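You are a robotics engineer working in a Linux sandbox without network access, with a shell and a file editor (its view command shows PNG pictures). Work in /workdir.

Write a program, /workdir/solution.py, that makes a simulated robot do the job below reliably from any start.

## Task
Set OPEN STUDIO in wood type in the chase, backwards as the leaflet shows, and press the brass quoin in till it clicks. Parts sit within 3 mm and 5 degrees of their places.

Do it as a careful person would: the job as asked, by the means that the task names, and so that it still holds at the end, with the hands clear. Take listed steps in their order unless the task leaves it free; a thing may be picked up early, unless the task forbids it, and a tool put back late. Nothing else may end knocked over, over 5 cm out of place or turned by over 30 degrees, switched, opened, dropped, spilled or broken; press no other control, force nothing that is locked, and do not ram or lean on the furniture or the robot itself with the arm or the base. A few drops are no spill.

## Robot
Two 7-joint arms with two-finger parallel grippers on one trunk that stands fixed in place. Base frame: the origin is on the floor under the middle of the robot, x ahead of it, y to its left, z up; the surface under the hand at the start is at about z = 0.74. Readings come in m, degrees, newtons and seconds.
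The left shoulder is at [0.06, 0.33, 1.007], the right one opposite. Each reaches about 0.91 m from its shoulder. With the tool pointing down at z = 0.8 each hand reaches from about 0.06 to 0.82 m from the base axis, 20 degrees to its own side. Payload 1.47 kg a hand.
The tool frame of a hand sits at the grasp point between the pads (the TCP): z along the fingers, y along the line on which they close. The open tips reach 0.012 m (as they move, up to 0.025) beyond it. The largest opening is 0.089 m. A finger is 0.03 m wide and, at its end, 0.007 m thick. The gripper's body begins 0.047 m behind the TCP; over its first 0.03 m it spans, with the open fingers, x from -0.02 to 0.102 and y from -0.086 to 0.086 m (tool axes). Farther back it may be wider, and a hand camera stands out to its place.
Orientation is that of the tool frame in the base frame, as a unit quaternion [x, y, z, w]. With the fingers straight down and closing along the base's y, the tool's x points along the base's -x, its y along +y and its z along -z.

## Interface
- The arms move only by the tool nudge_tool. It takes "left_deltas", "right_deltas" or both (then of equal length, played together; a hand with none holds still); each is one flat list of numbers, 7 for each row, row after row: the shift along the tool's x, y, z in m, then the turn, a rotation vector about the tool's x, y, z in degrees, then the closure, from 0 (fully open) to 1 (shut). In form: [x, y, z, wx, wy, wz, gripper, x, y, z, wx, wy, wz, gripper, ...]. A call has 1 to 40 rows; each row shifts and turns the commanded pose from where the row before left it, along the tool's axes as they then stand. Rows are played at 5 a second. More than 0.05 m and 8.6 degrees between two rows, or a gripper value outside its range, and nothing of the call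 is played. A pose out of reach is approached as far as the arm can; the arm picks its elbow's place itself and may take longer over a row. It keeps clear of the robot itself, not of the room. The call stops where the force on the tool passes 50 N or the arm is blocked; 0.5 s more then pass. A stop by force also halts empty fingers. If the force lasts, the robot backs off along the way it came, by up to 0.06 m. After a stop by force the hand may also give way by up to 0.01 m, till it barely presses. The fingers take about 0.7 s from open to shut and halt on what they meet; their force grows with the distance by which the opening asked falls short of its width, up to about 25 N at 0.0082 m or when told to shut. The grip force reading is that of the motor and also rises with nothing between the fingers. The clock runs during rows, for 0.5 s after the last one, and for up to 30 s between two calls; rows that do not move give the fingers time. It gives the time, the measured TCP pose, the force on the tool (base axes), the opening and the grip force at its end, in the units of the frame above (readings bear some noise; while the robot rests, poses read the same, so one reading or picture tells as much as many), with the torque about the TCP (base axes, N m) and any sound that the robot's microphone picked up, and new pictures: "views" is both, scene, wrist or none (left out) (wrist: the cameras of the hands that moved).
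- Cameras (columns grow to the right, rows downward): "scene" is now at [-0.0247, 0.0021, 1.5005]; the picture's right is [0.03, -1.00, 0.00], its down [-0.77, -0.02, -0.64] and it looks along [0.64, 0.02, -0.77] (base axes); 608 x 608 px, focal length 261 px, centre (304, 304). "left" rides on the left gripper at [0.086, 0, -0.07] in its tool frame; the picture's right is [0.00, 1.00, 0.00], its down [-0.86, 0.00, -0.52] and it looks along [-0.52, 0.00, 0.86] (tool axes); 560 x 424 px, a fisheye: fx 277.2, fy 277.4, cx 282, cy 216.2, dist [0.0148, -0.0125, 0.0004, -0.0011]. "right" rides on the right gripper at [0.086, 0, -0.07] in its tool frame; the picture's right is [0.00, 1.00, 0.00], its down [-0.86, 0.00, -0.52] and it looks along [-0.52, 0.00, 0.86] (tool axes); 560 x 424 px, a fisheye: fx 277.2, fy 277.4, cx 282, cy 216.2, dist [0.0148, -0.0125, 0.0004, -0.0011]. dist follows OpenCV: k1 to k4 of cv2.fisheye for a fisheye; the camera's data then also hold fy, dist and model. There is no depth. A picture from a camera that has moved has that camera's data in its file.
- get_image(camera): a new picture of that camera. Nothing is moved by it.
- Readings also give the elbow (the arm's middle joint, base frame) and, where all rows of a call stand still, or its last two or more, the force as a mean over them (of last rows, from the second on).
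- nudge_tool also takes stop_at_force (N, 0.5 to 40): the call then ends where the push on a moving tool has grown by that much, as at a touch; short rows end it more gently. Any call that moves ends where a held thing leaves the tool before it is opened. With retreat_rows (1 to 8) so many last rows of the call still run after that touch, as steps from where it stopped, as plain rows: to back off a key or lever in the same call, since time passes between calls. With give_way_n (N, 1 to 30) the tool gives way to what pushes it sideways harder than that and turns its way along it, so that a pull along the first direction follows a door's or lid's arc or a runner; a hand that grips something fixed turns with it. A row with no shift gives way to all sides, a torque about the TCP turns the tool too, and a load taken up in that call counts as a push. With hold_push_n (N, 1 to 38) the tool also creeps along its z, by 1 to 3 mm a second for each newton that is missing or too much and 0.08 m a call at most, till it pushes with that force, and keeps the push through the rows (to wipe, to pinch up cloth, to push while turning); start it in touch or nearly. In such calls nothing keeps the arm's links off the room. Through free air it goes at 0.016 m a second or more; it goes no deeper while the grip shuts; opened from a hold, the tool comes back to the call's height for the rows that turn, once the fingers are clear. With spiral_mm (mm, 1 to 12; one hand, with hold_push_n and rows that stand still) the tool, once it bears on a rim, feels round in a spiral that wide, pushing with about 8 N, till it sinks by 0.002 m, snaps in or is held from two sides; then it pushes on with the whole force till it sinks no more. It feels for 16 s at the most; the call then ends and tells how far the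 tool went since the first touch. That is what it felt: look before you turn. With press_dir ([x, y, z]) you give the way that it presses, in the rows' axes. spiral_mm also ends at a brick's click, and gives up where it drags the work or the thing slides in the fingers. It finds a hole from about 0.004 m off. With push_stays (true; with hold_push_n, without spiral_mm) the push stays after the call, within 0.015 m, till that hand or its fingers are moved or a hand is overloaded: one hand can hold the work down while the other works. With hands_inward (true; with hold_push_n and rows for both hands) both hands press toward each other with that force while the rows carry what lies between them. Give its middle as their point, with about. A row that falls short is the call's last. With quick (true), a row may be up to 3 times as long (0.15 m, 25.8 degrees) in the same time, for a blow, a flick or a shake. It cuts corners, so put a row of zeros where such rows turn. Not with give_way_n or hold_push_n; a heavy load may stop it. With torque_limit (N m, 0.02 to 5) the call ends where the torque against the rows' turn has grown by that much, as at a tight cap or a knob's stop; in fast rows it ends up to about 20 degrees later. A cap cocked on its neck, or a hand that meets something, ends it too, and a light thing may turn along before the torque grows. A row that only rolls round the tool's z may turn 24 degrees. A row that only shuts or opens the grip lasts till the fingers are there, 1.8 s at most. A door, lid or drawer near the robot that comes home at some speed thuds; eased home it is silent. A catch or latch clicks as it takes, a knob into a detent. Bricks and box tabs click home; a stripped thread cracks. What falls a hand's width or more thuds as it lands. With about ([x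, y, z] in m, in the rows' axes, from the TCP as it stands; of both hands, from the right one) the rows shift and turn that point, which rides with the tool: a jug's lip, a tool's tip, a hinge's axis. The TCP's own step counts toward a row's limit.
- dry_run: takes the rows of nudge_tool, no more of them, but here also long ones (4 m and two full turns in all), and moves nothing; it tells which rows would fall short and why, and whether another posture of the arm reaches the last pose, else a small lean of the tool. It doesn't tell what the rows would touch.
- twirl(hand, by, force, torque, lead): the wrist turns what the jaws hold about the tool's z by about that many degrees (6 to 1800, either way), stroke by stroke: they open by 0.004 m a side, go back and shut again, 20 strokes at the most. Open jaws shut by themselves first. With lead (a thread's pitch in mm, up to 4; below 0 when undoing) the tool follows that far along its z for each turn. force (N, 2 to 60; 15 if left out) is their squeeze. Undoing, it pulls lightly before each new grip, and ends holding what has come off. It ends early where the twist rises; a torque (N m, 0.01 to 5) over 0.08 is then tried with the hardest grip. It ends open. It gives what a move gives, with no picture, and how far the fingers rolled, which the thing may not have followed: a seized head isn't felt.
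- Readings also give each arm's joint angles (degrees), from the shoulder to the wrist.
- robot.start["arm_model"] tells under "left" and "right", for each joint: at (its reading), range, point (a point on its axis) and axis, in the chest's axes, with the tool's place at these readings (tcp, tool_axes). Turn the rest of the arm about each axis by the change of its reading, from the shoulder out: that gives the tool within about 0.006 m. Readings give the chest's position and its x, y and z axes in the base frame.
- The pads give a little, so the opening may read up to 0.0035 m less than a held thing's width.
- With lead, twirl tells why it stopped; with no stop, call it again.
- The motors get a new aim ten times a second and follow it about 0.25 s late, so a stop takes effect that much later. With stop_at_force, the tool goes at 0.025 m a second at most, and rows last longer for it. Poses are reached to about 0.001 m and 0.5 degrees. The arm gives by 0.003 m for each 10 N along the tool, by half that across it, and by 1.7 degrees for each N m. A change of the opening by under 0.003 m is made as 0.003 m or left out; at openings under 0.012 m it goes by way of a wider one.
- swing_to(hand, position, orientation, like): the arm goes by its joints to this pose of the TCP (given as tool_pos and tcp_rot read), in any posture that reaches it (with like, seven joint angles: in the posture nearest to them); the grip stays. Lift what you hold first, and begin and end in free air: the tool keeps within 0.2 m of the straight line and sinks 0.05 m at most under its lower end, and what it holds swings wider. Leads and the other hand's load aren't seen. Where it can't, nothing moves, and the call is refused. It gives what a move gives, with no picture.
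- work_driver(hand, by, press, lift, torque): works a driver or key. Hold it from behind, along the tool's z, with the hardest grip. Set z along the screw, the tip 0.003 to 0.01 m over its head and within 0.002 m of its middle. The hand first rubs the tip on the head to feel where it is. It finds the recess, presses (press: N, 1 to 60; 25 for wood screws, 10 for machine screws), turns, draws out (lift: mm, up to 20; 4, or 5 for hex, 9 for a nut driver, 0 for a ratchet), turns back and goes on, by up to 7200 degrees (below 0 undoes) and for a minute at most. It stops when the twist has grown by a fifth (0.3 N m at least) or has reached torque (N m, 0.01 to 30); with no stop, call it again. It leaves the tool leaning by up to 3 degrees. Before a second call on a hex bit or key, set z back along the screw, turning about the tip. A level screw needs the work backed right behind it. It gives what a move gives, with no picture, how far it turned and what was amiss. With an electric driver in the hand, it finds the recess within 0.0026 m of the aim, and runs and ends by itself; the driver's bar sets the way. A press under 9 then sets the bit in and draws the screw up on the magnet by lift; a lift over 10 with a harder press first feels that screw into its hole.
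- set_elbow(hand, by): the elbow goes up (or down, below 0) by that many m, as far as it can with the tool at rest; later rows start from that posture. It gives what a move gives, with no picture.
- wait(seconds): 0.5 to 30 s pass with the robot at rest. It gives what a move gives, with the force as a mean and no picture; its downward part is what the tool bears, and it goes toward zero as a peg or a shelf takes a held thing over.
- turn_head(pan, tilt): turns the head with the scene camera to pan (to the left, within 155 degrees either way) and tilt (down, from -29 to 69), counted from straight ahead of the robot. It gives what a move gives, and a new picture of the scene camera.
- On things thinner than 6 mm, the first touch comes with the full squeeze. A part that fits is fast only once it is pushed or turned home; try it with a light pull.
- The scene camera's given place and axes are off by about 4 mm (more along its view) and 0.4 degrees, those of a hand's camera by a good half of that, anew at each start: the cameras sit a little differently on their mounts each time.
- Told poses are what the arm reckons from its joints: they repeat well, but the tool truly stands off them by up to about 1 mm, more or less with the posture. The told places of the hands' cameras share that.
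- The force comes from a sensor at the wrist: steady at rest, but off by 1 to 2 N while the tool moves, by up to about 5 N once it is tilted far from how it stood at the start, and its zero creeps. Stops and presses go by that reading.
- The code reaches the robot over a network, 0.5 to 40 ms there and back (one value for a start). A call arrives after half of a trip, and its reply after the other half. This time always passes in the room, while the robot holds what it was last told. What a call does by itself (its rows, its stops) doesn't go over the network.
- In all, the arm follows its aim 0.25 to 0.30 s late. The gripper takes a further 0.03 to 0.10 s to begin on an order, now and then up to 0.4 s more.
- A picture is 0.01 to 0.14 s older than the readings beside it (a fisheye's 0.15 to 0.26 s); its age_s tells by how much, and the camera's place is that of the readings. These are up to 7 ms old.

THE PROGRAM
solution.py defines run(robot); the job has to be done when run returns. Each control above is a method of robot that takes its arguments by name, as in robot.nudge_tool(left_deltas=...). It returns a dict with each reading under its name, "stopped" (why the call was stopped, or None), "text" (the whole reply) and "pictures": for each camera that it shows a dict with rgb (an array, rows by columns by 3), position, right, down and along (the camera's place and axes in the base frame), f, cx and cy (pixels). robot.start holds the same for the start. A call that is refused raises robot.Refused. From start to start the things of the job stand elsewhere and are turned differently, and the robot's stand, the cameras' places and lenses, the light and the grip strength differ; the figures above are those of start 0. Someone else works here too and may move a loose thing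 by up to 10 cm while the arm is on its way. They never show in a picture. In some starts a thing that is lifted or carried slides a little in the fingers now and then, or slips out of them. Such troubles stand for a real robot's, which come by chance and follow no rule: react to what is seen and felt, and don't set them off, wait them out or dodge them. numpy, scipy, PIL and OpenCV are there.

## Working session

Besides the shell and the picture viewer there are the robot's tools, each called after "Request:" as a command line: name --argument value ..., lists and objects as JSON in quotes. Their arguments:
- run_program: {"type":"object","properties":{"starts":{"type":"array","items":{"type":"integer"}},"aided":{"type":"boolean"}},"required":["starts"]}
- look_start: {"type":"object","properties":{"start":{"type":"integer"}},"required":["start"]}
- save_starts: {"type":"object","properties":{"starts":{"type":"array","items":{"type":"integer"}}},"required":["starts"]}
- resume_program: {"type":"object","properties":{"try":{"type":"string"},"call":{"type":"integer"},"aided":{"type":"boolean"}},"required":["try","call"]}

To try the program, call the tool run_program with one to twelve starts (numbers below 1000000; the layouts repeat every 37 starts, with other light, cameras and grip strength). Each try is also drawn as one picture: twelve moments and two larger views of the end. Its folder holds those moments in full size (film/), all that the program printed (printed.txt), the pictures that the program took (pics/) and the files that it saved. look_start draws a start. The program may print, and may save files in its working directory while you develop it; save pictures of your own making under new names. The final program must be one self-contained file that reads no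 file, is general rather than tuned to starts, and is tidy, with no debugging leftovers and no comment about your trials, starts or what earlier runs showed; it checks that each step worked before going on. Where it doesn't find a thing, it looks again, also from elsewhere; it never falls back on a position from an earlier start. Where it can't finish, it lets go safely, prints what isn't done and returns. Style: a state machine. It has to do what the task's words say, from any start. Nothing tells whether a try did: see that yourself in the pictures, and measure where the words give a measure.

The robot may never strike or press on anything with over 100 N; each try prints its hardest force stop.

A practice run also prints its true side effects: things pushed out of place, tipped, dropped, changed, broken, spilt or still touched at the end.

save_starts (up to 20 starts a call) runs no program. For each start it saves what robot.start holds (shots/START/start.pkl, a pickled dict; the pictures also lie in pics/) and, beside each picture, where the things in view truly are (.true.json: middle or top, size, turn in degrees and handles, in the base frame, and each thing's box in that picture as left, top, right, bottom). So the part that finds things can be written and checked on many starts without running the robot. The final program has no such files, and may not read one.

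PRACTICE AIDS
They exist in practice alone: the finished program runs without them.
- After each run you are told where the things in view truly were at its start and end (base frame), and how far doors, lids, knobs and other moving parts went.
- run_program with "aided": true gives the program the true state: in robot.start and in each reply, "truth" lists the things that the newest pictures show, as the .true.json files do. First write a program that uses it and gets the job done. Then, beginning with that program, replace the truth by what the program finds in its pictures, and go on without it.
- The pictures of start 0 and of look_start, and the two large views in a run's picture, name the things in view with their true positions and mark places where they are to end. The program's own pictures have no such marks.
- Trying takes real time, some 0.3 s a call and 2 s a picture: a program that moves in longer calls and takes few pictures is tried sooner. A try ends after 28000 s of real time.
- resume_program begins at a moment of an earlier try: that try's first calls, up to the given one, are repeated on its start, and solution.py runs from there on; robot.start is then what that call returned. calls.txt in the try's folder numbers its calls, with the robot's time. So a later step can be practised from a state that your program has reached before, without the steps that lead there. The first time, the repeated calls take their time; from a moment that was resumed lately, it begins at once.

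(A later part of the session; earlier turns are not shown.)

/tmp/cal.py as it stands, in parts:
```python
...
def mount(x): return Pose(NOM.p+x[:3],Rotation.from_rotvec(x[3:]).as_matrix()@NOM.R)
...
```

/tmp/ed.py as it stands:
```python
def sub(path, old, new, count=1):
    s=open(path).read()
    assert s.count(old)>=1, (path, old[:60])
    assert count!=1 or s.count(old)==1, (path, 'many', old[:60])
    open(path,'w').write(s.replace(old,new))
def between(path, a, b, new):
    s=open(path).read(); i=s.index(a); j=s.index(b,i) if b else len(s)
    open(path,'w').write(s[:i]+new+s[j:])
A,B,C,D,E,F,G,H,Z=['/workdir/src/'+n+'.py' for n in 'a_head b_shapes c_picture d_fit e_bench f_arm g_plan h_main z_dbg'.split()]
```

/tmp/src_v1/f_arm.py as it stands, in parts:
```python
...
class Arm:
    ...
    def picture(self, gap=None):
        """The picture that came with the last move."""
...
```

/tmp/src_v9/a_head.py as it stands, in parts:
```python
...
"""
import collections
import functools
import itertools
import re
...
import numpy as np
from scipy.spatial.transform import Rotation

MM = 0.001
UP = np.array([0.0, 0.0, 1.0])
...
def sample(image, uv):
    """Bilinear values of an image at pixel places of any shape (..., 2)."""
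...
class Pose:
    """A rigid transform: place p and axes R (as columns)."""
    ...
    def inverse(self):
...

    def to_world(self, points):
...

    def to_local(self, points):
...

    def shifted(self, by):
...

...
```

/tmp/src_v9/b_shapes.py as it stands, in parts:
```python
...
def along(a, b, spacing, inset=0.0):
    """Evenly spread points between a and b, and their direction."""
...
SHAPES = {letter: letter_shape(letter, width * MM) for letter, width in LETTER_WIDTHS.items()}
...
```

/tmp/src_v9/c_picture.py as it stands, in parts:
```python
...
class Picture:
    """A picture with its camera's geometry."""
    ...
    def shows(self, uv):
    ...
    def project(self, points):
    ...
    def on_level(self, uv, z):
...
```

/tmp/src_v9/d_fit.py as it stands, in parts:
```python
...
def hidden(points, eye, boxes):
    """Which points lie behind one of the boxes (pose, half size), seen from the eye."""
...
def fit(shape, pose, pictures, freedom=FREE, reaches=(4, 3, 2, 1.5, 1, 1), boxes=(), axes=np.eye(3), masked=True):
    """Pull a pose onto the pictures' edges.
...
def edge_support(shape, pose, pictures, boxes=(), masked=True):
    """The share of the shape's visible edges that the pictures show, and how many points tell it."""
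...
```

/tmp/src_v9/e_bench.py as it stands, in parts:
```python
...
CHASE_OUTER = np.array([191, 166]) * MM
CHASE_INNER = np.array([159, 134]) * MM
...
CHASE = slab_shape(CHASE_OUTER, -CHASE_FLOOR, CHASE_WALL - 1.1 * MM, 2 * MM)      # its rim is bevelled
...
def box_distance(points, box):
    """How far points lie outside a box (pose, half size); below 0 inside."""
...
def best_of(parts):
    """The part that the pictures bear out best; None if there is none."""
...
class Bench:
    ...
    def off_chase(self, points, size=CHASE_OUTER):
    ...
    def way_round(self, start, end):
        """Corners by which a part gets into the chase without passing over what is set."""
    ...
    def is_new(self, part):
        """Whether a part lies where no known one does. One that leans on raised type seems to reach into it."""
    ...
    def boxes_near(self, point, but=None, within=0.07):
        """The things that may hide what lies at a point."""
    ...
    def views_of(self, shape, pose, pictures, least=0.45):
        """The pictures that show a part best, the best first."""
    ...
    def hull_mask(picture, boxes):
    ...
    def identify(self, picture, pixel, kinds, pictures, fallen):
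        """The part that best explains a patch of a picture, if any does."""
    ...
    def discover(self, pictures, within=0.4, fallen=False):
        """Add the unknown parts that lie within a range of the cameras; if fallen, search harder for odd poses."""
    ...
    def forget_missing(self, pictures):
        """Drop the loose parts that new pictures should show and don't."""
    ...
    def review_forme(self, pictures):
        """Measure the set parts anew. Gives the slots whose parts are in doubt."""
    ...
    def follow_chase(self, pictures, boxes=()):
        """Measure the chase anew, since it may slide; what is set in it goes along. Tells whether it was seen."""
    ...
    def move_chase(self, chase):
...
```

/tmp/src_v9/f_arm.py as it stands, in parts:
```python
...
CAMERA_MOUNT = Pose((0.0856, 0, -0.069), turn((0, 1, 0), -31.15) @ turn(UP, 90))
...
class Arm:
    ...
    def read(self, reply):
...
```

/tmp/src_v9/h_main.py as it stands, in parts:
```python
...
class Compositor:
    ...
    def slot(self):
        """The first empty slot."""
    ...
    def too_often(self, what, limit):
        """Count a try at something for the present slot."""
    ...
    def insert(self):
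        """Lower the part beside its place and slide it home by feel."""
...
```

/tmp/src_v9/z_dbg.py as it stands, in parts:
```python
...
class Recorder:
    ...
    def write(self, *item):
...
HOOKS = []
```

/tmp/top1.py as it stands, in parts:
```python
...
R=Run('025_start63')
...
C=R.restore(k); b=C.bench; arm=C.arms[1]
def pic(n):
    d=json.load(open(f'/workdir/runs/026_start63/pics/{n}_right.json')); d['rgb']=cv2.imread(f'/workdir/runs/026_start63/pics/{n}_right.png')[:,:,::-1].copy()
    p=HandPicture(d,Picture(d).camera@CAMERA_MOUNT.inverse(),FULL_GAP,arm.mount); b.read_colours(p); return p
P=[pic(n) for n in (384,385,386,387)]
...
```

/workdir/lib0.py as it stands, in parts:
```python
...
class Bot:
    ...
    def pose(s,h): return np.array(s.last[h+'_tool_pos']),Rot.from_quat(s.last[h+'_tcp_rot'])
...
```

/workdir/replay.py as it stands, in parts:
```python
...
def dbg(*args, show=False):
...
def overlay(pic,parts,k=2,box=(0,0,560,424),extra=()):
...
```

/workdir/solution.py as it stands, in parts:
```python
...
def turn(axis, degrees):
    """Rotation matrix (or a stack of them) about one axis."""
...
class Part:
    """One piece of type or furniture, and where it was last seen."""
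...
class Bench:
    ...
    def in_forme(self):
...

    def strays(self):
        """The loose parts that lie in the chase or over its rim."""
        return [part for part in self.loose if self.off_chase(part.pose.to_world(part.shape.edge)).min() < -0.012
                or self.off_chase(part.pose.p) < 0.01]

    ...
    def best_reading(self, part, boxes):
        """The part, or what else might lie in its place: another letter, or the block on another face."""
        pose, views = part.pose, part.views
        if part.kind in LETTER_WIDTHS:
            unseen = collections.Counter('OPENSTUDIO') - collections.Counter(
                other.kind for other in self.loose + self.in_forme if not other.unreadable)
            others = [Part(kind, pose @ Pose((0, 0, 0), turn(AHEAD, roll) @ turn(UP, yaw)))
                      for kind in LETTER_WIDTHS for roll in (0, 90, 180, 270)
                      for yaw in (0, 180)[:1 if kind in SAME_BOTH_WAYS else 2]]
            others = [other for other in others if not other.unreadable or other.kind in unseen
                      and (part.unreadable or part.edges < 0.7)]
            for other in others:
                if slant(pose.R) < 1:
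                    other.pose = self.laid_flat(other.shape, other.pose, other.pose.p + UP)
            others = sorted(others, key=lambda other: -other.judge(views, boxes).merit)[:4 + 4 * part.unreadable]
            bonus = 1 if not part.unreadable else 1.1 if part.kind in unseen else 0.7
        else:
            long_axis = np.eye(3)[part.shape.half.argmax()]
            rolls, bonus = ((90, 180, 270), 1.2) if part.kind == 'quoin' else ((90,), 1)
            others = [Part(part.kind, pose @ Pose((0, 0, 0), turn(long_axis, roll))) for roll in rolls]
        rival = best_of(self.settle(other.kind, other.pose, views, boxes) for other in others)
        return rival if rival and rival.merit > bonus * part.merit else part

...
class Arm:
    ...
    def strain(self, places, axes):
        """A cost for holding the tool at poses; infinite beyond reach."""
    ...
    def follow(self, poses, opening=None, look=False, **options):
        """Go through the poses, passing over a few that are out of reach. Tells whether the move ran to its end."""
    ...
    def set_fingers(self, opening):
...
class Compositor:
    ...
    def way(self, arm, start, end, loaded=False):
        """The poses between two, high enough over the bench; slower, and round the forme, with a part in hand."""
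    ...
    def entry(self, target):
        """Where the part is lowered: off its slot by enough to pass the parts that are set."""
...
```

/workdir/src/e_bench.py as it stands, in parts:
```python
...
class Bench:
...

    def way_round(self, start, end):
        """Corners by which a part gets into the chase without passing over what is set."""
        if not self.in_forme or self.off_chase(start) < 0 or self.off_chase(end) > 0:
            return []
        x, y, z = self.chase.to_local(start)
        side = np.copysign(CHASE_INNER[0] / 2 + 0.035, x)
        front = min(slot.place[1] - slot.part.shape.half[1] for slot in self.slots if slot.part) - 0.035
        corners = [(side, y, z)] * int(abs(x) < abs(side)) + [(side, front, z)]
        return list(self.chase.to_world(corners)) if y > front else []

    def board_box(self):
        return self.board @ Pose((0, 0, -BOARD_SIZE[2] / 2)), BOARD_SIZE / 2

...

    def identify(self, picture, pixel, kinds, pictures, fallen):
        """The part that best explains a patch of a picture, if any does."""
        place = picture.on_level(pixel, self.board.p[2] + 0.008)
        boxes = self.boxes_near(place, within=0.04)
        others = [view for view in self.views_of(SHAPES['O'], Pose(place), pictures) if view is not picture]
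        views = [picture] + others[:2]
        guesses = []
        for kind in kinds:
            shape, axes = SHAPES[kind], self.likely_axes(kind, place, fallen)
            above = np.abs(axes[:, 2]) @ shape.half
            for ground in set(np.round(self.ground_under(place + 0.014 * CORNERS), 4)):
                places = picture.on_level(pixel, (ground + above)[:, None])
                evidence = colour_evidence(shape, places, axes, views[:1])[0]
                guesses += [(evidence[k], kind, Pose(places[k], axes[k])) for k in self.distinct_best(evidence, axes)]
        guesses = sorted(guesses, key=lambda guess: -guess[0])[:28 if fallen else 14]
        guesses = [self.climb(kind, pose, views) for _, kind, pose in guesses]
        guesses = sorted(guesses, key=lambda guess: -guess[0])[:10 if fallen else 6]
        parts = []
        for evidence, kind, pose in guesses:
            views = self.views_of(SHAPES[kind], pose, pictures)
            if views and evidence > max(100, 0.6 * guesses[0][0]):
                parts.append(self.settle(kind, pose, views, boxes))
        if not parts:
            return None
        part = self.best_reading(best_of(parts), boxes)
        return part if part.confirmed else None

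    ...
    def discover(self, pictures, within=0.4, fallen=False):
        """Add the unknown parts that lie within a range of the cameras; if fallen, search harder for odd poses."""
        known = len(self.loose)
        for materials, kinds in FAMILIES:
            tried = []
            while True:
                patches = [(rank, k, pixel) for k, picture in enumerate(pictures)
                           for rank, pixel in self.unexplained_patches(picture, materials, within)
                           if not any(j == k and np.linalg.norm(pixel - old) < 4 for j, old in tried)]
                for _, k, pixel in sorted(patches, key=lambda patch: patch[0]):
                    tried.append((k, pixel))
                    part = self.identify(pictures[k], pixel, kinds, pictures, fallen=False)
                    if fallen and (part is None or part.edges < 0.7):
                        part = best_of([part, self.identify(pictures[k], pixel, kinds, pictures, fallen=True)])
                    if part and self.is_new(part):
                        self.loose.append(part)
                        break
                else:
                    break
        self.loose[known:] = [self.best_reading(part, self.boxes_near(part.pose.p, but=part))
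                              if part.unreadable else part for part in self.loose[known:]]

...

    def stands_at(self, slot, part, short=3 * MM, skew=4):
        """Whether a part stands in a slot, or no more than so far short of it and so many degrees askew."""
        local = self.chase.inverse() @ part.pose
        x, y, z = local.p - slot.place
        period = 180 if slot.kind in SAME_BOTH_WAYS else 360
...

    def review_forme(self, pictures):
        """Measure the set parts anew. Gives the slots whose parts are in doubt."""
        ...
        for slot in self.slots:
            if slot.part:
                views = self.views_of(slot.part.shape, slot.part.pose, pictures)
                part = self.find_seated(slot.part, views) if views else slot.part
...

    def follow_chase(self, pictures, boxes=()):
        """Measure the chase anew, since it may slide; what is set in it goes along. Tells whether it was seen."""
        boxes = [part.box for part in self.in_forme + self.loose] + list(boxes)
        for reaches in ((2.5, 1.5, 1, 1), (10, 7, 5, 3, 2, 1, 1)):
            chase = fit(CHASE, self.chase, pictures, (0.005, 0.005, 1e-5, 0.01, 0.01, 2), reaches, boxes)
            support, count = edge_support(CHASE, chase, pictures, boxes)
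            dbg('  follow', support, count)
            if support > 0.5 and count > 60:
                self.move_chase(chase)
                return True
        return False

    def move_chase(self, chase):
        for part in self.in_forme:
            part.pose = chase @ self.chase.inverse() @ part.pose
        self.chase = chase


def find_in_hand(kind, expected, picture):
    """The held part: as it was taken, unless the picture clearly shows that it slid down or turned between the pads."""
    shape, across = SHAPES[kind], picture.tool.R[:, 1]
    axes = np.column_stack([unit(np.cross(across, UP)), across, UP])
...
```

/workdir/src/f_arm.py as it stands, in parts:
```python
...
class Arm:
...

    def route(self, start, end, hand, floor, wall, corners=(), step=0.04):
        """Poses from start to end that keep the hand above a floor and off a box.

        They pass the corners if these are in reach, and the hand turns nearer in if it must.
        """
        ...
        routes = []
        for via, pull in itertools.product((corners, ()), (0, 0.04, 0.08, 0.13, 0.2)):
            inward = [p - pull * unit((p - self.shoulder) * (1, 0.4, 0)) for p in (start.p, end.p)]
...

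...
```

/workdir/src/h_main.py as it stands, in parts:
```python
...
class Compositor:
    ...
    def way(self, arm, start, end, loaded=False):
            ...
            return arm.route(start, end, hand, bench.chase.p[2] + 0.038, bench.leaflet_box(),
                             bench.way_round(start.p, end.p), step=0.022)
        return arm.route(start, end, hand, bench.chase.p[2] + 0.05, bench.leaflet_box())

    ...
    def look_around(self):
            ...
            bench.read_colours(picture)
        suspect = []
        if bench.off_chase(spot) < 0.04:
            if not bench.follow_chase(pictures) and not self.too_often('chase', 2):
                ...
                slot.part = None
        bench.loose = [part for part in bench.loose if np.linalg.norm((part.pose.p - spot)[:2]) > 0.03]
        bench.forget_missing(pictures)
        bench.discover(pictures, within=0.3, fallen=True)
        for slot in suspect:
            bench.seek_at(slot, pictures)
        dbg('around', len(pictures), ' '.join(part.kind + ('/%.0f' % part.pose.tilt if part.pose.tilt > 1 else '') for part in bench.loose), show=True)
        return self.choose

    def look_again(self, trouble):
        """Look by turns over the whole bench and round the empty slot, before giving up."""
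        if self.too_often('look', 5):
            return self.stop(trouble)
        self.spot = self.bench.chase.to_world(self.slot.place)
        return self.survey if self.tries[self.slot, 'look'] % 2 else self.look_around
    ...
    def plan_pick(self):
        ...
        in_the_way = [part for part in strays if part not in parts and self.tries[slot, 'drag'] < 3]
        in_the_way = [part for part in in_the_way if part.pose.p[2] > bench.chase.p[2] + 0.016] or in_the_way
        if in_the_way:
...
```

```bash
cd /workdir; sed -n 95,150p src/b_shapes.py; cat > /tmp/top2.py <<'E'
from top1 import *
boxes=[p.box for p in b.in_forme]
print(b.chase.p*1000, arm.mount.p*1000)
for p in P:
    ch=fit(CHASE,b.chase,[p],(0.005,0.005,1e-5,.01,.01,2),(2.5,1.5,1,1),boxes)
    print(b.chase.to_local(ch.p)*1000,edge_support(CHASE,ch,[p],boxes),edge_support(CHASE,b.chase,[p],boxes))
ch=fit(CHASE,b.chase,P,(0.005,0.005,0.005,.01,.01,2),(2.5,1.5,1,1),boxes);print(b.chase.to_local(ch.p)*1000,edge_support(CHASE,ch,P,boxes))
E
cd /tmp; python3 top2.py; cd /workdir; grep -h "  follow" runs/0[12]*/log.txt | awk '$3>700{print $2}' | sort -n | uniq -c | tr '\n' ';'
```

```text
        aside = unit(np.gradient(line, axis=0))[:, ::-1] * (-2.8, 2.8)
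        for k in range(len(line) - 1):
            quad = np.vstack([(line + aside)[k:k + 2], (line - aside)[k:k + 2][::-1]])
            cv2.fillConvexPoly(mask, np.round(quad * 10 + 250).astype(np.int32), 1)
    return mask


def letter_shape(letter, width):
    shape = Shape((width, 42 * MM, 23 * MM))
    shape.relief = 3 * MM
    shape.add_box(-shape.half, shape.half - (0, 0, shape.relief), 1.5 * MM)
    shape.add_faces(-shape.half, shape.half - (0, 0, shape.relief), PALE, (min(2.8 * MM, width / 7), 5 * MM))
    ink = glyph_mask(letter)
    inked = (shape.normal[:, 2] > 0) & (sample(ink, shape.spot[:, :2] / MM * 10 + 250) > 0)
    shape.material[inked] = DARK
    shape.spot[inked, 2] += 0.8 * shape.relief
    for outline in cv2.findContours(ink, cv2.RETR_LIST, cv2.CHAIN_APPROX_NONE)[0]:
        rim = np.column_stack([(outline[:, 0] - 250) * 0.1 * MM, np.full(len(outline), shape.half[2])])
        ahead, behind = unit(np.roll(rim, -10, 0) - rim), unit(rim - np.roll(rim, 10, 0))
        keep = (angle_between(ahead, behind) < 25) & (np.arange(len(rim)) % 14 == 0)
        way = unit(ahead + behind)[keep]
        shape.add_edges(rim[keep], way, UP, UP, np.cross(UP, way))
    return shape


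def block_shape(size, material):
    shape = Shape(np.array(size) * MM)
    shape.add_box(-shape.half, shape.half, 1.5 * MM)
    shape.add_faces(-shape.half, shape.half, material, (5 * MM, 5 * MM))
    return shape


def slit_shape(aside):
    """The quoin's dark slit, or its rim so far aside: along its top and down its ends, but not on its underside."""
    shape, (x, z) = Shape((56 * MM, 0, 22 * MM)), (28 * MM, 11 * MM)
    shape.add_edges(*along((-x, aside, z), (x, aside, z), 1.5 * MM, MM), UP, UP)
    for s in (-1, 1):
        shape.add_edges(*along((s * x, aside, 2 * MM - z), (s * x, aside, z), 1.5 * MM, MM), (s, 0, 0), (s, 0, 0))
    return shape


def quoin_shape():
    shape = block_shape((56, 20, 22), BRASS)
    for rim in (slit_shape(-1.2 * MM), slit_shape(1.2 * MM)):
        shape.add_edges(rim.edge, rim.tangent, rim.beside[:, 0], rim.beside[:, 1])
    return shape


def ends_shape(block, shift):
    """The last 20 mm at both ends of a long block, finely spotted and shifted outward."""
    shape, half = Shape(2 * block.half), np.array([10 * MM, *block.half[1:]])
    for s in (-1, 1):
        middle = s * (block.half - half + (shift, 0, 0))
        shape.add_faces(middle - half, middle + half, block.material[0], (1 * MM, 2 * MM))
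    return shape

[591.18 -69.57 755.3 ] [ 87.98   0.89 -68.86]
[-1.39 -1.08 -0.  ] (0.5271359889202565, 323) (0.22745417771931384, 329)
[-1.72 -1.55 -0.  ] (0.5500173607344088, 296) (0.08398143090483795, 295)
[ 0.46 -1.   -0.  ] (0.4832411548591544, 339) (0.22841186079932782, 339)
[-0.44  0.31 -0.  ] (0.5289922786464245, 331) (0.4488514241224455, 332)
[-0.63 -1.66  2.67] (0.7393967847704231, 1361)
      4 0.42;      3 0.45;      1 0.46;      2 0.50;      2 0.52;      1 0.53;      4 0.54;      4 0.55;      1 0.57;      2 0.58;      2 0.59;      1 0.60;      3 0.61;      5 0.62;      2 0.63;      3 0.64;      3 0.65;      1 0.66;      7 0.67;      5 0.68;      5 0.69;      6 0.70;      5 0.71;      5 0.72;      9 0.73;      9 0.74;      9 0.75;      5 0.76;      9 0.77;      6 0.78;      6 0.79;      7 0.80;      2 0.81;      6 0.82;      4 0.83;      2 0.84;      1 0.85;      1 0.86;      1 0.87;      1 0.89;
```

```bash
cd /tmp; python3 - <<'E'
import re
s=open('top1.py').read()
s=s.replace("def pic(n):","q=[p for p in b.survey if p.mount is arm.mount or np.allclose(p.mount.p,arm.mount.p)][0]; told=q.tool.inverse()@Picture(q.args[0]).camera\ndef pic(n):").replace("@CAMERA_MOUNT.inverse()","@told.inverse()")
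open('top1.py','w').write(s)
E
python3 -c "
from top1 import *
print(told.p*1000,CAMERA_MOUNT.p*1000,arm.mount.p*1000,Rotation.from_matrix(told.R.T@arm.mount.R).as_rotvec(degrees=True))"; python3 top2.py; cd /workdir;  grep -H -B1 -A1 "  follow 0.4[0-9] [0-9][0-9][0-9][0-9]*" runs/0[12]*/log.txt | grep -v "follow 0.4. [0-6][0-9][0-9]$" | grep "follow" | head -30
```

```text
[ 86.67  -0.42 -71.31] [ 85.6   0.  -69. ] [ 87.98   0.89 -68.86] [-0.17 -0.   -0.04]
[591.18 -69.57 755.3 ] [ 87.98   0.89 -68.86]
[-0.48  0.18  0.  ] (0.697045966094808, 323) (0.65828725665465, 319)
[-0.24 -2.41  0.  ] (0.8419493007085753, 295) (0.2823716235567272, 295)
[-0.85  0.57  0.  ] (0.4703191318299936, 339) (0.27537779270611834, 339)
[-2.11 -1.5   0.  ] (0.8303164107514623, 329) (0.1772165273313261, 331)
[-0.65 -2.11  1.09] (0.6619020706245646, 1255)
runs/011_start2/log.txt:    follow 0.42 1296
runs/011_start2/log.txt:    follow 0.42 1298
runs/016_start79/log.txt-    follow 0.80 317
runs/018_start39/log.txt-    follow 0.85 263
runs/018_start39/log.txt-    follow 0.85 253
runs/019_start41/log.txt:    follow 0.45 1182
runs/019_start41/log.txt:    follow 0.45 1182
runs/019_start47/log.txt-    follow 0.36 249
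runs/019_start53/log.txt:    follow 0.45 1096
runs/019_start53/log.txt:    follow 0.46 1095
runs/021_start76/log.txt:    follow 0.42 1406
runs/021_start76/log.txt:    follow 0.42 1412
```

```bash
cd /workdir; python3 - <<'E'
import sys; sys.path.insert(0,'/tmp')
from ed import *
sub(A,"import collections\n","import collections\nimport copy\n")
sub(A,"from scipy.spatial.transform","from scipy.spatial import KDTree\nfrom scipy.spatial.transform")
# routes
between(E,"    def way_round(","    def board_box","""    def ways_round(self, start, end):
        \"\"\"Lists of corners by which a part gets into the chase without passing over what is set; the shorter first.\"\"\"
        if not self.in_forme or self.off_chase(start) < 0 or self.off_chase(end) > 0:
            return []
        x, y, z = self.chase.to_local(start)
        width, back = CHASE_INNER / 2 + 0.035
        front = min(slot.place[1] - slot.part.shape.half[1] for slot in self.slots if slot.part) - 0.035
        sides = np.copysign(width, x) * np.array([1, -1])[:(y > front) + int(y > CHASE_OUTER[1] / 2)]
        return [self.chase.to_world([(side, min(y, back), z)] * int(x / side < 1) + [(side, front, z)])
                for side in sides]

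""")
sub(H,"bench.way_round(","bench.ways_round(")
sub(F,"wall, corners=(), step","wall, detours=(), step")
sub(F,"They pass the corners if these are in reach,","They pass the corners of the first detour that is in reach,")
sub(F,"itertools.product((corners, ()), (0,","itertools.product((*detours, ()), (0,")
# chase in several views
sub(E,"""        for reaches in ((2.5, 1.5, 1, 1), (10, 7, 5, 3, 2, 1, 1)):
            chase = fit(CHASE, self.chase, pictures, (0.005, 0.005, 1e-5, 0.01, 0.01, 2), reaches, boxes)
            support, count = edge_support(CHASE, chase, pictures, boxes)
            dbg('  follow', support, count)
            if support > 0.5 and count > 60:
""","""        freedom = (0.005, 0.005, 1e-5, 0.01, 0.01, 2)
        for reaches in ((2.5, 1.5, 1, 1), (10, 7, 5, 3, 2, 1, 1)):
            chase = fit(CHASE, self.chase, pictures, freedom, reaches, boxes)
            # Pictures from different sides disagree a little, so each is judged with its own fit.
            support, count = np.transpose([edge_support(CHASE, fit(CHASE, chase, [view], freedom, (1.5, 1), boxes),
                                                        [view], boxes) for view in pictures])
            dbg('  follow', support @ count / max(count.sum(), 1), int(count.sum()))
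            if support @ count > 0.5 * count.sum() > 30:
""")
# identify by place
sub(E,"""    def identify(self, picture, pixel, kinds, pictures, fallen):
        \"\"\"The part that best explains a patch of a picture, if any does.\"\"\"
        place = picture.on_level(pixel, self.board.p[2] + 0.008)
        boxes = self.boxes_near(place, within=0.04)
""","""    def identify(self, picture, place, kinds, pictures, fallen):
        \"\"\"The part that best explains what a picture shows at a place, if any does.\"\"\"
        pixel, boxes = picture.project(place), self.boxes_near(place, within=0.04)
""")
sub(E,"""                    part = self.identify(pictures[k], pixel, kinds, pictures, fallen=False)
                    if fallen and (part is None or part.edges < 0.7):
                        part = best_of([part, self.identify(pictures[k], pixel, kinds, pictures, fallen=True)])
""","""                    place = pictures[k].on_level(pixel, self.board.p[2] + 0.008)
                    part = self.identify(pictures[k], place, kinds, pictures, fallen=False)
                    if fallen and (part is None or part.edges < 0.7):
                        part = best_of([part, self.identify(pictures[k], place, kinds, pictures, fallen=True)])
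""")
sub(E,"""    def stands_at(self""","""    def less_forme(self, picture):
        \"\"\"A copy of a picture in which the colours that the set parts should have there count for nothing.\"\"\"
        parts, eye = self.in_forme, picture.camera.p
        points = np.vstack([part.pose.to_world(part.shape.spot) for part in parts])
        facing = np.concatenate([part.shape.normal @ part.pose.to_local(eye) > 0 for part in parts])
        bodies = [(part.pose.shifted(-part.shape.relief * UP), part.shape.half) for part in parts]
        shown = facing & ~hidden(points, eye, bodies)
        materials = np.concatenate([part.shape.material for part in parts])[shown]
        v, u = np.nonzero(self.hull_mask(picture, [(pose, half - 2 * MM) for pose, half in bodies]))
        nearest = KDTree(picture.project(points[shown])).query(np.column_stack([u, v]))[1]
        expected = picture.votes[materials[nearest], v, u]
        other = copy.copy(picture)
        other.votes = picture.votes.copy()
        other.votes[:, v, u] = np.clip(picture.votes[:, v, u] - expected, -1, 1)
        other.surprise = np.zeros_like(picture.clear)
        other.surprise[v, u] = expected < -0.3
        other.surprise = cv2.morphologyEx(other.surprise, cv2.MORPH_OPEN, np.ones((3, 3)))
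        return other

    def seek_on_top(self, kinds, pictures):
        \"\"\"Add a part that lies on the set ones: where the pictures show other colours than these have.\"\"\"
        pictures = [self.less_forme(picture) for picture in pictures]
        cells = np.meshgrid(*[np.arange(-half, half, 2 * MM) for half in CHASE_OUTER / 2], [0.03])
        grid = self.chase.to_world(np.stack(cells, -1)[:, :, 0])
        shown = np.array([picture.shows(picture.project(grid)) for picture in pictures])
        surprise = np.array([sample(picture.surprise, picture.project(grid)) for picture in pictures])
        surprise = cv2.GaussianBlur((shown * surprise).sum(0) / np.maximum(shown.sum(0), 2), (0, 0), 3)
        dbg('surprise', surprise.max())
        if surprise.max() < 0.15:
            return
        place = grid[surprise > 0.6 * surprise.max()].mean(0)
        parts = [self.identify(view, place, kinds, pictures, fallen)
                 for view in self.views_of(SHAPES['O'], Pose(place), pictures)[:2] for fallen in (False, True)]
        part = best_of(part for part in parts if part and self.is_new(part) and self.lies_on_top(part))
        if part:
            self.loose.append(part)

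    def lies_on_top(self, part):
        return part.pose.p[2] > self.chase.p[2] + 0.016

    def stands_at(self""")
E
sed -n '/^def sample/,/^$/p' src/a_head.py; sed -n 30,75p src/a_head.py
cat > /tmp/top2.py <<'E'
from top1 import *
import time
print(b.follow_chase(P)); d=b.review_forme(P); print([s.kind for s in d])
t=time.time(); b.seek_on_top({'quoin'},P); print(time.time()-t)
for p in b.loose: print(p.kind,p.pose.p*1000,p.pose.yaw,p.pose.tilt,p.colour,p.edges)
d=b.review_forme(P); print([s.kind for s in d])
ims=[]
for p in P:
    q=b.less_forme(p)
    ims.append(np.vstack([overlay(p,b.loose,1),np.dstack([q.surprise*255]*3).astype(np.uint8)]))
cv2.imwrite('/tmp/o.png',np.hstack(ims)[:,:,::-1])
E
cd /tmp; python3 top2.py
```

```text
def sample(image, uv):
    """Bilinear values of an image at pixel places of any shape (..., 2)."""
    flat = uv.reshape(-1, 2).astype(np.float32)
    count = len(flat)
    flat = np.vstack([flat, np.zeros((-count % 256 or 256, 2), np.float32)]).reshape(-1, 256, 2)
    values = cv2.remap(image, flat, None, cv2.INTER_LINEAR, borderMode=cv2.BORDER_REPLICATE)
    return values.reshape(-1, *image.shape[2:])[:count].reshape(*uv.shape[:-1], *image.shape[2:])



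def angle_between(a, b):
    return np.degrees(np.arccos(np.clip(np.sum(unit(a) * unit(b), axis=-1), -1, 1)))


def sample(image, uv):
    """Bilinear values of an image at pixel places of any shape (..., 2)."""
    flat = uv.reshape(-1, 2).astype(np.float32)
    count = len(flat)
    flat = np.vstack([flat, np.zeros((-count % 256 or 256, 2), np.float32)]).reshape(-1, 256, 2)
    values = cv2.remap(image, flat, None, cv2.INTER_LINEAR, borderMode=cv2.BORDER_REPLICATE)
    return values.reshape(-1, *image.shape[2:])[:count].reshape(*uv.shape[:-1], *image.shape[2:])


class Pose:
    """A rigid transform: place p and axes R (as columns)."""

    def __init__(self, p, R=None):
        self.p = np.array(p, float)
        self.R = np.eye(3) if R is None else np.array(R, float)

    def __matmul__(self, other):
        return Pose(self.p + self.R @ other.p, self.R @ other.R)

    def inverse(self):
        return Pose(-self.R.T @ self.p, self.R.T)

    def to_world(self, points):
        return np.asarray(points) @ self.R.T + self.p

    def to_local(self, points):
        return (np.asarray(points) - self.p) @ self.R

    def shifted(self, by):
        return Pose(self.p + by, self.R)

    @property
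    def yaw(self):
        return np.degrees(np.arctan2(self.R[1, 0], self.R[0, 0]))

    @property
    def tilt(self):
        return angle_between(self.R[:, 2], UP)


  follow 0.72 1264
True
  forme spacer [ 0.63 -0.24] -0.07 0.91 0.52
  forme O [-0.45  0.77] 0.05 0.28 0.40
  forme P [-0.94  0.82] -0.76 -0.14 0.29
  forme E [0.32 0.33] 0.98 -0.45 0.21
  forme N [-0.72  0.23] -0.38 -0.05 0.31
  forme spacer [-2.62  0.37] 0.54 0.81 0.40
  forme stick [-0.74 -0.59] -0.02 0.62 0.46
  forme S [-1.63  0.17] 0.57 0.30 0.42
  forme T [ 0.39 -0.14] 0.23 0.51 0.41
  forme U [-0.15 -0.19] 0.47 0.37 0.33
  forme D [ 0.35 -0.25] 2.66 0.32 0.31
  forme I [-1.12 -0.29] 0.43 0.22 0.38
  forme O [-0.47 -0.17] 0.53 0.26 0.35
  forme stick [0.09 1.57] -0.22 0.87 0.41
['P', 'E', 'N', 'D', 'I', 'O']
surprise 0.91
8.600613594055176
quoin [626.93 -58.41 792.1 ] 112.50516124708352 0.534630583538657 0.7317371510460721 0.7075044004674093
  forme spacer [ 0.65 -0.29] -0.17 0.91 0.50
  forme O [-0.46  0.76] 0.04 0.33 0.41
  forme P [-0.96  0.83] -0.55 0.33 0.40
  forme E [-0.44 -0.28] -6.14 0.22 0.39
  forme N [-0.74  0.25] -0.36 0.30 0.44
  forme spacer [-0.09  0.06] -0.27 0.86 0.38
  forme stick [-0.74 -0.57] -0.03 0.83 0.50
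  forme S [-1.63  0.17] 0.57 0.30 0.42
  forme T [ 0.39 -0.14] 0.23 0.51 0.41
  forme U [-0.15 -0.19] 0.47 0.37 0.33
  forme D [ 0.36 -0.25] 2.65 0.35 0.31
  forme I [-1.08 -0.3 ] 0.09 0.30 0.39
  forme O [-0.47 -0.17] 0.45 0.26 0.35
  forme stick [0.09 1.57] -0.22 0.87 0.41
['D', 'O']
```

View /tmp/o.png

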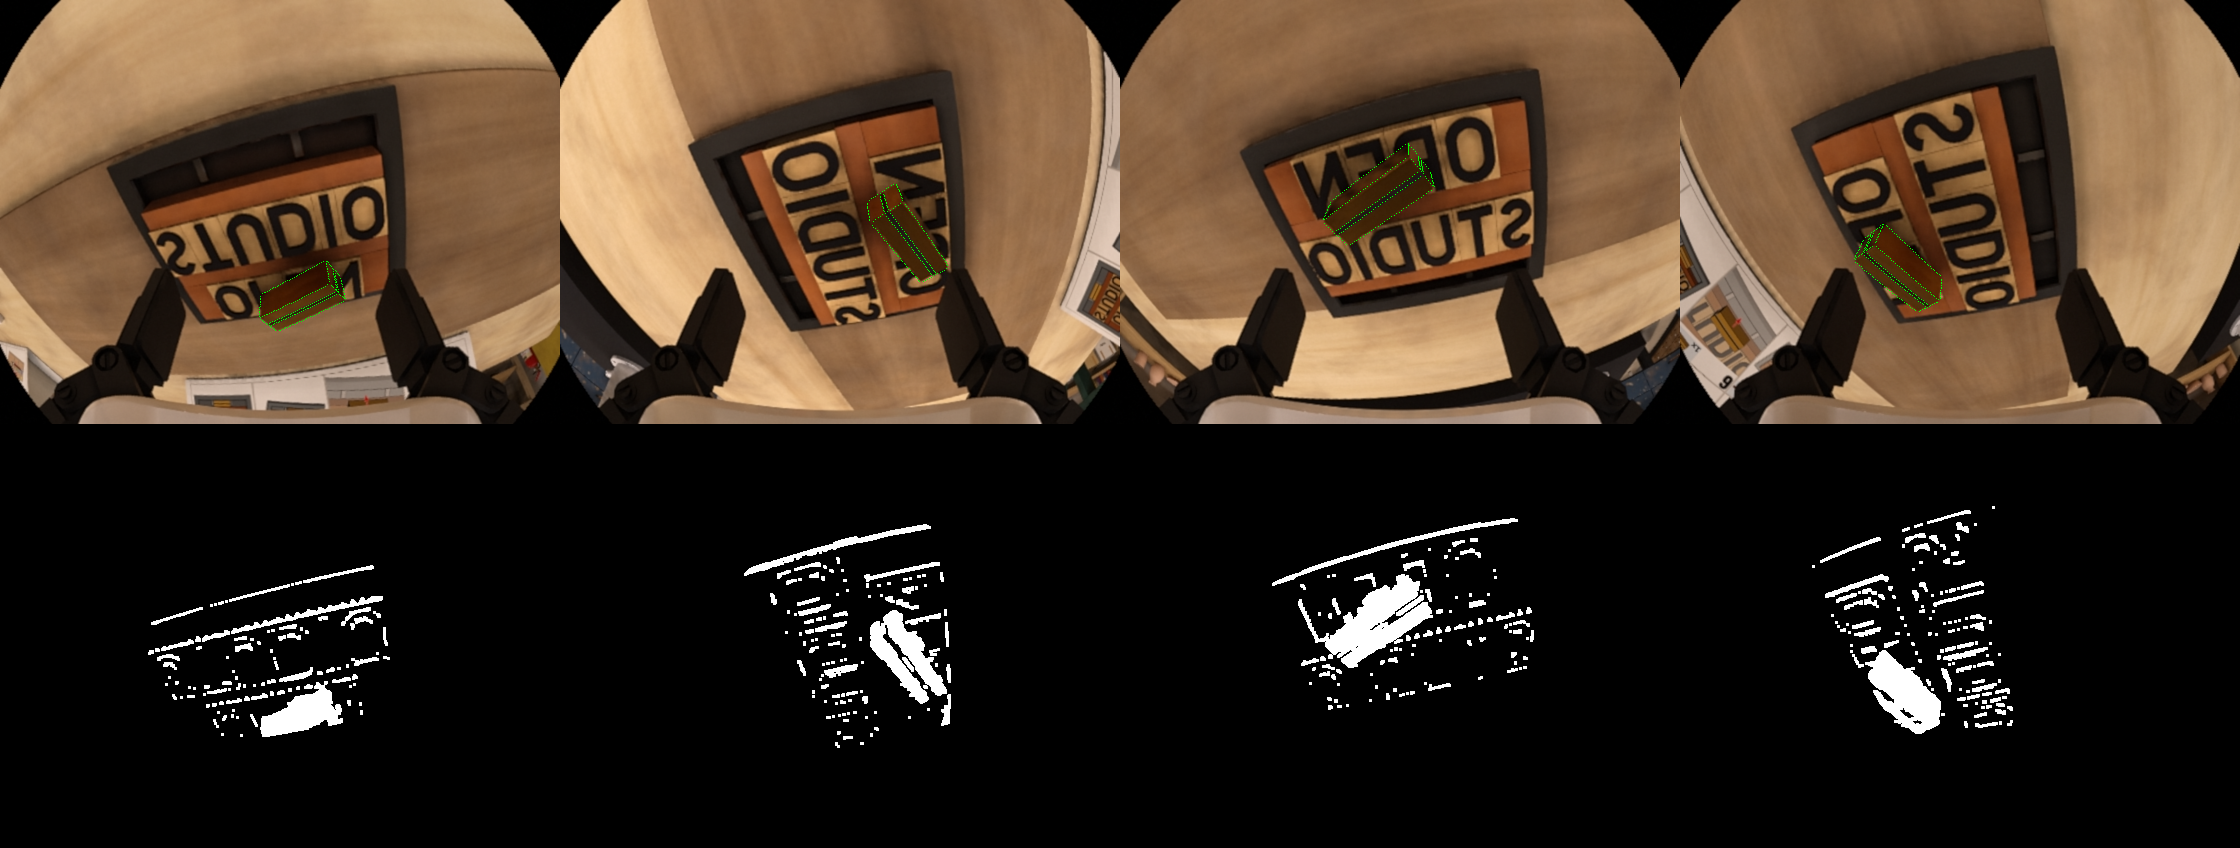

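```bash
cd /workdir; python3 - <<'E'
import sys; sys.path.insert(0,'/tmp')
from ed import *
between(E,"    def follow_chase(","    def move_chase",'''    def follow_chase(self, pictures, boxes=()):
        """Measure the chase anew, since it may slide; what is set in it goes along. Tells whether it was seen.

        Pictures from different sides disagree a little, so each camera's place is corrected to suit the result.
        """
        boxes = [part.box for part in self.in_forme + self.loose] + list(boxes)
        leeway = (2 * MM, 2 * MM, 1 * MM if len(pictures) > 1 else 1e-5, 0.01, 0.01, 0.5)
        for reaches in ((2.5, 1.5, 1, 1), (10, 7, 5, 3, 2, 1, 1)):
            chase = fit(CHASE, self.chase, pictures, (0.005, 0.005, 1e-5, 0.01, 0.01, 2), reaches, boxes)
            own = {view: fit(CHASE, chase, [view], leeway, (2, 1.5, 1), boxes) for view in pictures}
            found = np.reshape([edge_support(CHASE, own[view], [view], boxes) for view in pictures], (-1, 2))
            support, count = found.prod(1).sum(), found[:, 1].sum()
            dbg('  follow', support / max(count, 1), int(count))
            if support > 0.5 * count and count > 60:
                for view in pictures:
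                    view.camera = chase @ own[view].inverse() @ view.camera
                self.move_chase(chase)
                return True
        return False

''')
sub(E,"""            if slot.part:
                views = self.views_of(slot.part.shape""","""            if slot.part and not self.is_covered(slot.part):
                views = self.views_of(slot.part.shape""")
sub(E,"""    def stands_at(self""","""    def is_covered(self, part):
        above = part.pose.p + (part.shape.half[2] + 8 * MM) * UP
        return any(box_distance(above, other.box) < 10 * MM for other in self.loose if self.lies_on_top(other))

    def stands_at(self""")
sub(H,"part.pose.p[2] > bench.chase.p[2] + 0.016]","bench.lies_on_top(part)]")
between(H,"""        suspect = []
        if bench.off_chase(spot)""","        bench.discover(pictures, within=0.3, fallen=True)","""        bench.loose = [part for part in bench.loose if np.linalg.norm((part.pose.p - spot)[:2]) > 0.03]
        bench.forget_missing(pictures)
        suspect = []
        if bench.off_chase(spot) < 0.04:
            if not bench.follow_chase(pictures) and not self.too_often('chase', 2):
                return self.survey
            if bench.in_forme and self.plan:
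                bench.seek_on_top([self.plan.part.kind], pictures)
            doubts = bench.review_forme(pictures)
            suspect = [slot for slot in bench.slots if slot in doubts or slot is self.slot]
            for slot in doubts:
                slot.part = None
""")
E
cd /tmp; python3 top2.py | tail -34
```

```text
  follow 0.86 1199
True
  forme spacer [ 0.37 -0.54] -0.21 0.97 0.63
  forme O [-0.38 -0.29] 0.03 0.42 0.58
  forme P [-0.65 -0.3 ] -0.16 -0.06 0.37
  forme E [ 0.17 -0.91] -1.63 -0.44 0.23
  forme N [-0.06 -0.33] 1.02 -0.00 0.39
  forme spacer [-0.87 -0.76] -1.03 0.81 0.58
  forme stick [ 0.53 -0.33] 0.18 0.66 0.53
  forme S [ 0.46 -0.57] 0.01 0.36 0.61
  forme T [ 0.22 -0.66] -0.33 0.57 0.55
  forme U [ 0.14 -0.53] 0.03 0.47 0.56
  forme D [-0.15 -0.55] -0.04 0.39 0.50
  forme I [-0.21 -0.48] 0.26 0.30 0.49
  forme O [-0.46 -0.51] -0.38 0.31 0.48
  forme stick [ 0.71 -0.68] -0.03 0.79 0.60
['P', 'E', 'N']
surprise 0.91
7.192715883255005
quoin [627.01 -58.87 790.31] 112.45393690244413 0.8164285707791918 0.6770050003177935 0.6156419848624405
  forme spacer [ 0.36 -1.  ] -0.06 0.97 0.65
  forme O [-0.39 -0.33] 0.13 0.47 0.59
  forme spacer [-0.87 -0.78] -1.09 0.86 0.58
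  forme stick [ 0.7  -0.32] 0.16 0.90 0.58
  forme S [ 0.47 -0.57] -0.01 0.35 0.61
  forme T [ 0.22 -0.65] -0.35 0.57 0.57
  forme U [ 0.14 -0.53] 0.03 0.47 0.56
  forme D [-0.15 -0.54] 0.07 0.41 0.51
  forme I [-0.2  -0.48] 0.19 0.38 0.50
  forme O [-0.48 -0.51] -0.44 0.31 0.48
  forme stick [ 0.77 -0.68] -0.03 0.79 0.60
[]
```

```bash
cd /workdir; python3 - <<'E'
import sys; sys.path.insert(0,'/tmp')
from ed import *
sub(E,"""            unseen = collections.Counter('OPENSTUDIO') - collections.Counter(
                other.kind for other in self.loose + self.in_forme if not other.unreadable)
            others = [Part(kind""","""            unseen = self.unseen_kinds()
            others = [Part(kind""")
sub(E,"""    def strays(self):""","""    def unseen_kinds(self):
        \"\"\"The kinds of which fewer parts are known than the forme takes.\"\"\"
        known = collections.Counter(part.kind for part in self.loose + self.in_forme if not part.unreadable)
        return list(collections.Counter(slot.kind for slot in self.slots) - known)

    def strays(self):""")
sub(E,"""    def seek_on_top(self, kinds, pictures):
        \"\"\"Add a part that lies on the set ones: where the pictures show other colours than these have.\"\"\"
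""","""    def seek_on_top(self, pictures):
        \"\"\"Add a part that lies on the set ones: where the pictures show other colours than these have.\"\"\"
        kinds = self.unseen_kinds()
        if not (kinds and pictures and self.in_forme):
            return
""")
sub(H,"""            if bench.in_forme and self.plan:
                bench.seek_on_top([self.plan.part.kind], pictures)
""","""            bench.seek_on_top(pictures)
""")
sub(E,"""        if part:
            self.loose.append(part)

    def lies_on_top""","""        if part:
            dbg('on top', part.kind, part.pose.p * 1000, part.pose.tilt, part.colour, part.edges, show=True)
            self.loose.append(part)

    def lies_on_top""")
E
sed -i "s/seek_on_top({'quoin'},P)/seek_on_top(P)/" /tmp/top2.py
cp src/y_fault.py /tmp/y_fault_old.py
cat > src/y_top.py <<'E'


FAULT = dict(rng=None, done=set())


def top_hook(self, name):
    if FAULT['rng'] is None:
        FAULT['rng'] = np.random.default_rng(int(abs(self.robot.start['left_tool_pos'][0]) * 1e4) + 11)
    rng, bench = FAULT['rng'], self.bench
    if name == 'carry' and self.slot not in FAULT['done'] and len(bench.in_forme) > 1:
        FAULT['done'].add(self.slot)
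        if rng.random() < 0.6:
            arm, under = self.plan.arm, bench.in_forme[rng.integers(len(bench.in_forme))]
            at = under.pose.to_world(under.shape.half * rng.uniform(-0.8, 0.8, 3) * (1, 1, 0))
            above = self.entry(self.plan.goal).shifted(0.029 * UP)
            R = turn(UP, rng.uniform(-20, 20)) @ above.R
            end = Pose((*at[:2], above.p[2] + 0.008), R) @ self.held.inverse()
            if not np.isfinite(arm.strain(end.p, end.R)):
                return
            arm.follow(self.way(arm, arm.pose, end, loaded=True))
            arm.set_fingers(self.plan.width + 0.006)
            arm.follow([arm.pose.shifted(0.02 * UP)])
            arm.set_fingers(0)
            dbg('INJECT drop on', under.kind, self.slot.kind, show=True)

            def fault(call, kw):
                self.robot.fault = None
                return {arm.name + '_deltas': [0.0] * 6 + [1.0], 'views': 'none'}
            self.robot.fault = fault


HOOKS.append(top_hook)
E
cat build_fault.sh; sed 's/y_fault/y_top/' build_fault.sh > build_top.sh; sh build_top.sh; tail -5 solution.py; cat /tmp/key3.sh
```

```text
cd /workdir && cat src/[a-h]_*.py src/z_dbg.py src/y_fault.py > solution.py && python3 -m py_compile solution.py && (python3 -m pyflakes solution.py 2>/dev/null; true)
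                return {arm.name + '_deltas': [0.0] * 6 + [1.0], 'views': 'none'}
            self.robot.fault = fault


HOOKS.append(top_hook)
sh /tmp/key2.sh "$@" | grep -v 'lost None 0.00' | sed -E 's/([A-Za-z]+\([lr] [0-9.]+\) )+//' | python3 -c "
import sys,re
out=[];last=''
for l in sys.stdin:
    l=l.strip().replace(' * ',' ')
    if l.startswith('=='): out.append('\n'+l); continue
    if not l: continue
    m=re.match(r'(\d+) (around \d|chase).*?(?:found)?((?: [A-Za-z]+(?:/\d+)?)*)$',l)
    if m:
        w=[x for x in m[3].split() if x!='found']; l=m[1]+' '+m[2]+' n=%d '%len(w)+' '.join(x for x in w if '/' in x)
    m=re.match(r'(\d+) plan (\w+) (\w)\w+ (\S+)',l)
    if m: l='%s rest %s %s %s'%m.groups()
    if 'SHORT' in l:
        l=l.split()[0]+' SHORT'
        if l==last: continue
    if 'in hand' in l: l=l[:32]
    last=l; out.append(l[:70])
print('|'.join(out))
"
```

Request:
run_program --starts '[63,40]' --aided true

```text
start 63: the program ran to its end; ended at 1413 s after 483 calls; force stops 0; side effects: none; picture: runs/027_start63/film.png
truly, at the start (base frame, m): wooden spacer middle [0.67, 0.294, 0.761], turned -127.0 degrees; letter o type middle [0.511, -0.428, 0.764], turned 81.0 degrees; letter p type middle [0.47, 0.141, 0.752], turned -57.0 degrees; letter e type middle [0.72, -0.286, 0.764], turned 30.0 degrees; letter n type middle [0.79, 0.093, 0.764], turned 28.0 degrees; wooden spacer middle [0.439, -0.297, 0.749], turned 126.0 degrees; furniture stick middle [0.756, 0.211, 0.761], turned -102.0 degrees; letter s type middle [0.77, 0.024, 0.764], turned 156.0 degrees; letter t type middle [0.795, -0.209, 0.764], turned 111.0 degrees; letter u type middle [0.569, -0.228, 0.764], turned -44.0 degrees; letter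 d type middle [0.576, 0.148, 0.764], turned 15.0 degrees; letter i type middle [0.435, -0.231, 0.752], turned -144.0 degrees; letter o type middle [0.53, 0.229, 0.764], turned 93.0 degrees; furniture stick middle [0.748, -0.374, 0.761], turned -149.0 degrees; spring quoin middle [0.713, -0.047, 0.763], turned -50.0 degrees; iron chase middle [0.59, -0.07, 0.759], turned -90.0 degrees
truly, at the end (base frame, m): wooden spacer middle [0.636, -0.003, 0.765], turned 90.0 degrees; letter o type middle [0.636, -0.113, 0.768], turned -90.0 degrees; letter p type middle [0.636, -0.084, 0.768], turned -90.0 degrees; letter e type middle [0.636, -0.057, 0.768], turned -90.0 degrees; letter n type middle [0.636, -0.029, 0.768], turned 90.0 degrees; wooden spacer middle [0.636, -0.139, 0.765], turned -90.0 degrees; furniture stick middle [0.552, -0.07, 0.765], turned 90.0 degrees; letter s type middle [0.58, -0.136, 0.768], turned 90.0 degrees; letter t type middle [0.58, -0.11, 0.768], turned -90.0 degrees; letter u type middle [0.58, -0.082, 0.768], turned -90.0 degrees; letter d type middle [0.58, -0.052, 0.768], turned -90.0 degrees; letter i type middle [0.58, -0.03, 0.768], turned -90.0 degrees; letter o type middle [0.58, -0.008, 0.768], turned -90.0 degrees; furniture stick middle [0.608, -0.07, 0.765], turned -90.0 degrees; spring quoin middle [0.534, -0.07, 0.767], turned 90.0 degrees; watercolour block middle [0.53, -0.6, 0.748], turned -105.0 degrees
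On the way: the N slipped out of the fingers; the N caught on its way into the chase; the stick slipped out of the fingers; the S slipped out of the fingers; the U slipped out of the fingers; the D slipped out of the fingers; the I slipped out of the fingers; the quoin slipped out of the fingers.
The forme is set and the quoin has clicked.

start 40: the program ran to its end; ended at 1683 s after 551 calls; force stops 0; side effects: none; picture: runs/027_start40/film.png
truly, at the start (base frame, m): wooden spacer middle [0.517, 0.178, 0.761], turned -130.0 degrees; letter o type middle [0.716, -0.261, 0.764], turned 73.0 degrees; letter p type middle [0.55, 0.326, 0.764], turned 157.0 degrees; letter e type middle [0.73, -0.176, 0.764], turned -7.0 degrees; letter n type middle [0.413, 0.094, 0.752], turned -90.0 degrees; wooden spacer middle [0.526, -0.38, 0.761], turned 32.0 degrees; furniture stick middle [0.694, 0.195, 0.761], turned 94.0 degrees; letter s type middle [0.64, 0.165, 0.764], turned -100.0 degrees; letter t type middle [0.689, -0.111, 0.764], turned -91.0 degrees; letter u type middle [0.523, -0.459, 0.764], turned 35.0 degrees; letter d type middle [0.421, 0.181, 0.752], turned 125.0 degrees; letter i type middle [0.418, -0.227, 0.752], turned 112.0 degrees; letter o type middle [0.726, -0.025, 0.764], turned 151.0 degrees; furniture stick middle [0.406, -0.364, 0.756], turned 154.0 degrees; spring quoin middle [0.641, 0.099, 0.763], turned 55.0 degrees; iron chase middle [0.54, -0.07, 0.759], turned -90.0 degrees
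truly, at the end (base frame, m): wooden spacer middle [0.586, -0.002, 0.765], turned -90.0 degrees; letter o type middle [0.53, -0.007, 0.768], turned 90.0 degrees; letter p type middle [0.586, -0.084, 0.768], turned -90.0 degrees; letter e type middle [0.586, -0.057, 0.768], turned -90.0 degrees; letter n type middle [0.586, -0.029, 0.768], turned -90.0 degrees; wooden spacer middle [0.586, -0.139, 0.765], turned -90.0 degrees; furniture stick middle [0.558, -0.071, 0.765], turned -90.0 degrees; letter s type middle [0.53, -0.137, 0.768], turned 90.0 degrees; letter t type middle [0.53, -0.11, 0.768], turned -90.0 degrees; letter u type middle [0.53, -0.082, 0.768], turned -90.0 degrees; letter d type middle [0.53, -0.052, 0.768], turned -90.0 degrees; letter i type middle [0.53, -0.03, 0.768], turned -90.0 degrees; letter o type middle [0.586, -0.113, 0.768], turned 90.0 degrees; furniture stick middle [0.502, -0.07, 0.765], turned 90.0 degrees; spring quoin middle [0.484, -0.07, 0.767], turned 90.0 degrees; watercolour block middle [0.48, -0.6, 0.748], turned -105.0 degrees
On the way: the P slipped out of the fingers; the N slipped out of the fingers; the S slipped out of the fingers; the T slipped out of the fingers; the T was not where it had been seen; the I slipped out of the fingers; the O slipped out of the fingers; the stick slipped out of the fingers; the quoin slipped out of the fingers.
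The forme is set and the quoin has clicked.
```

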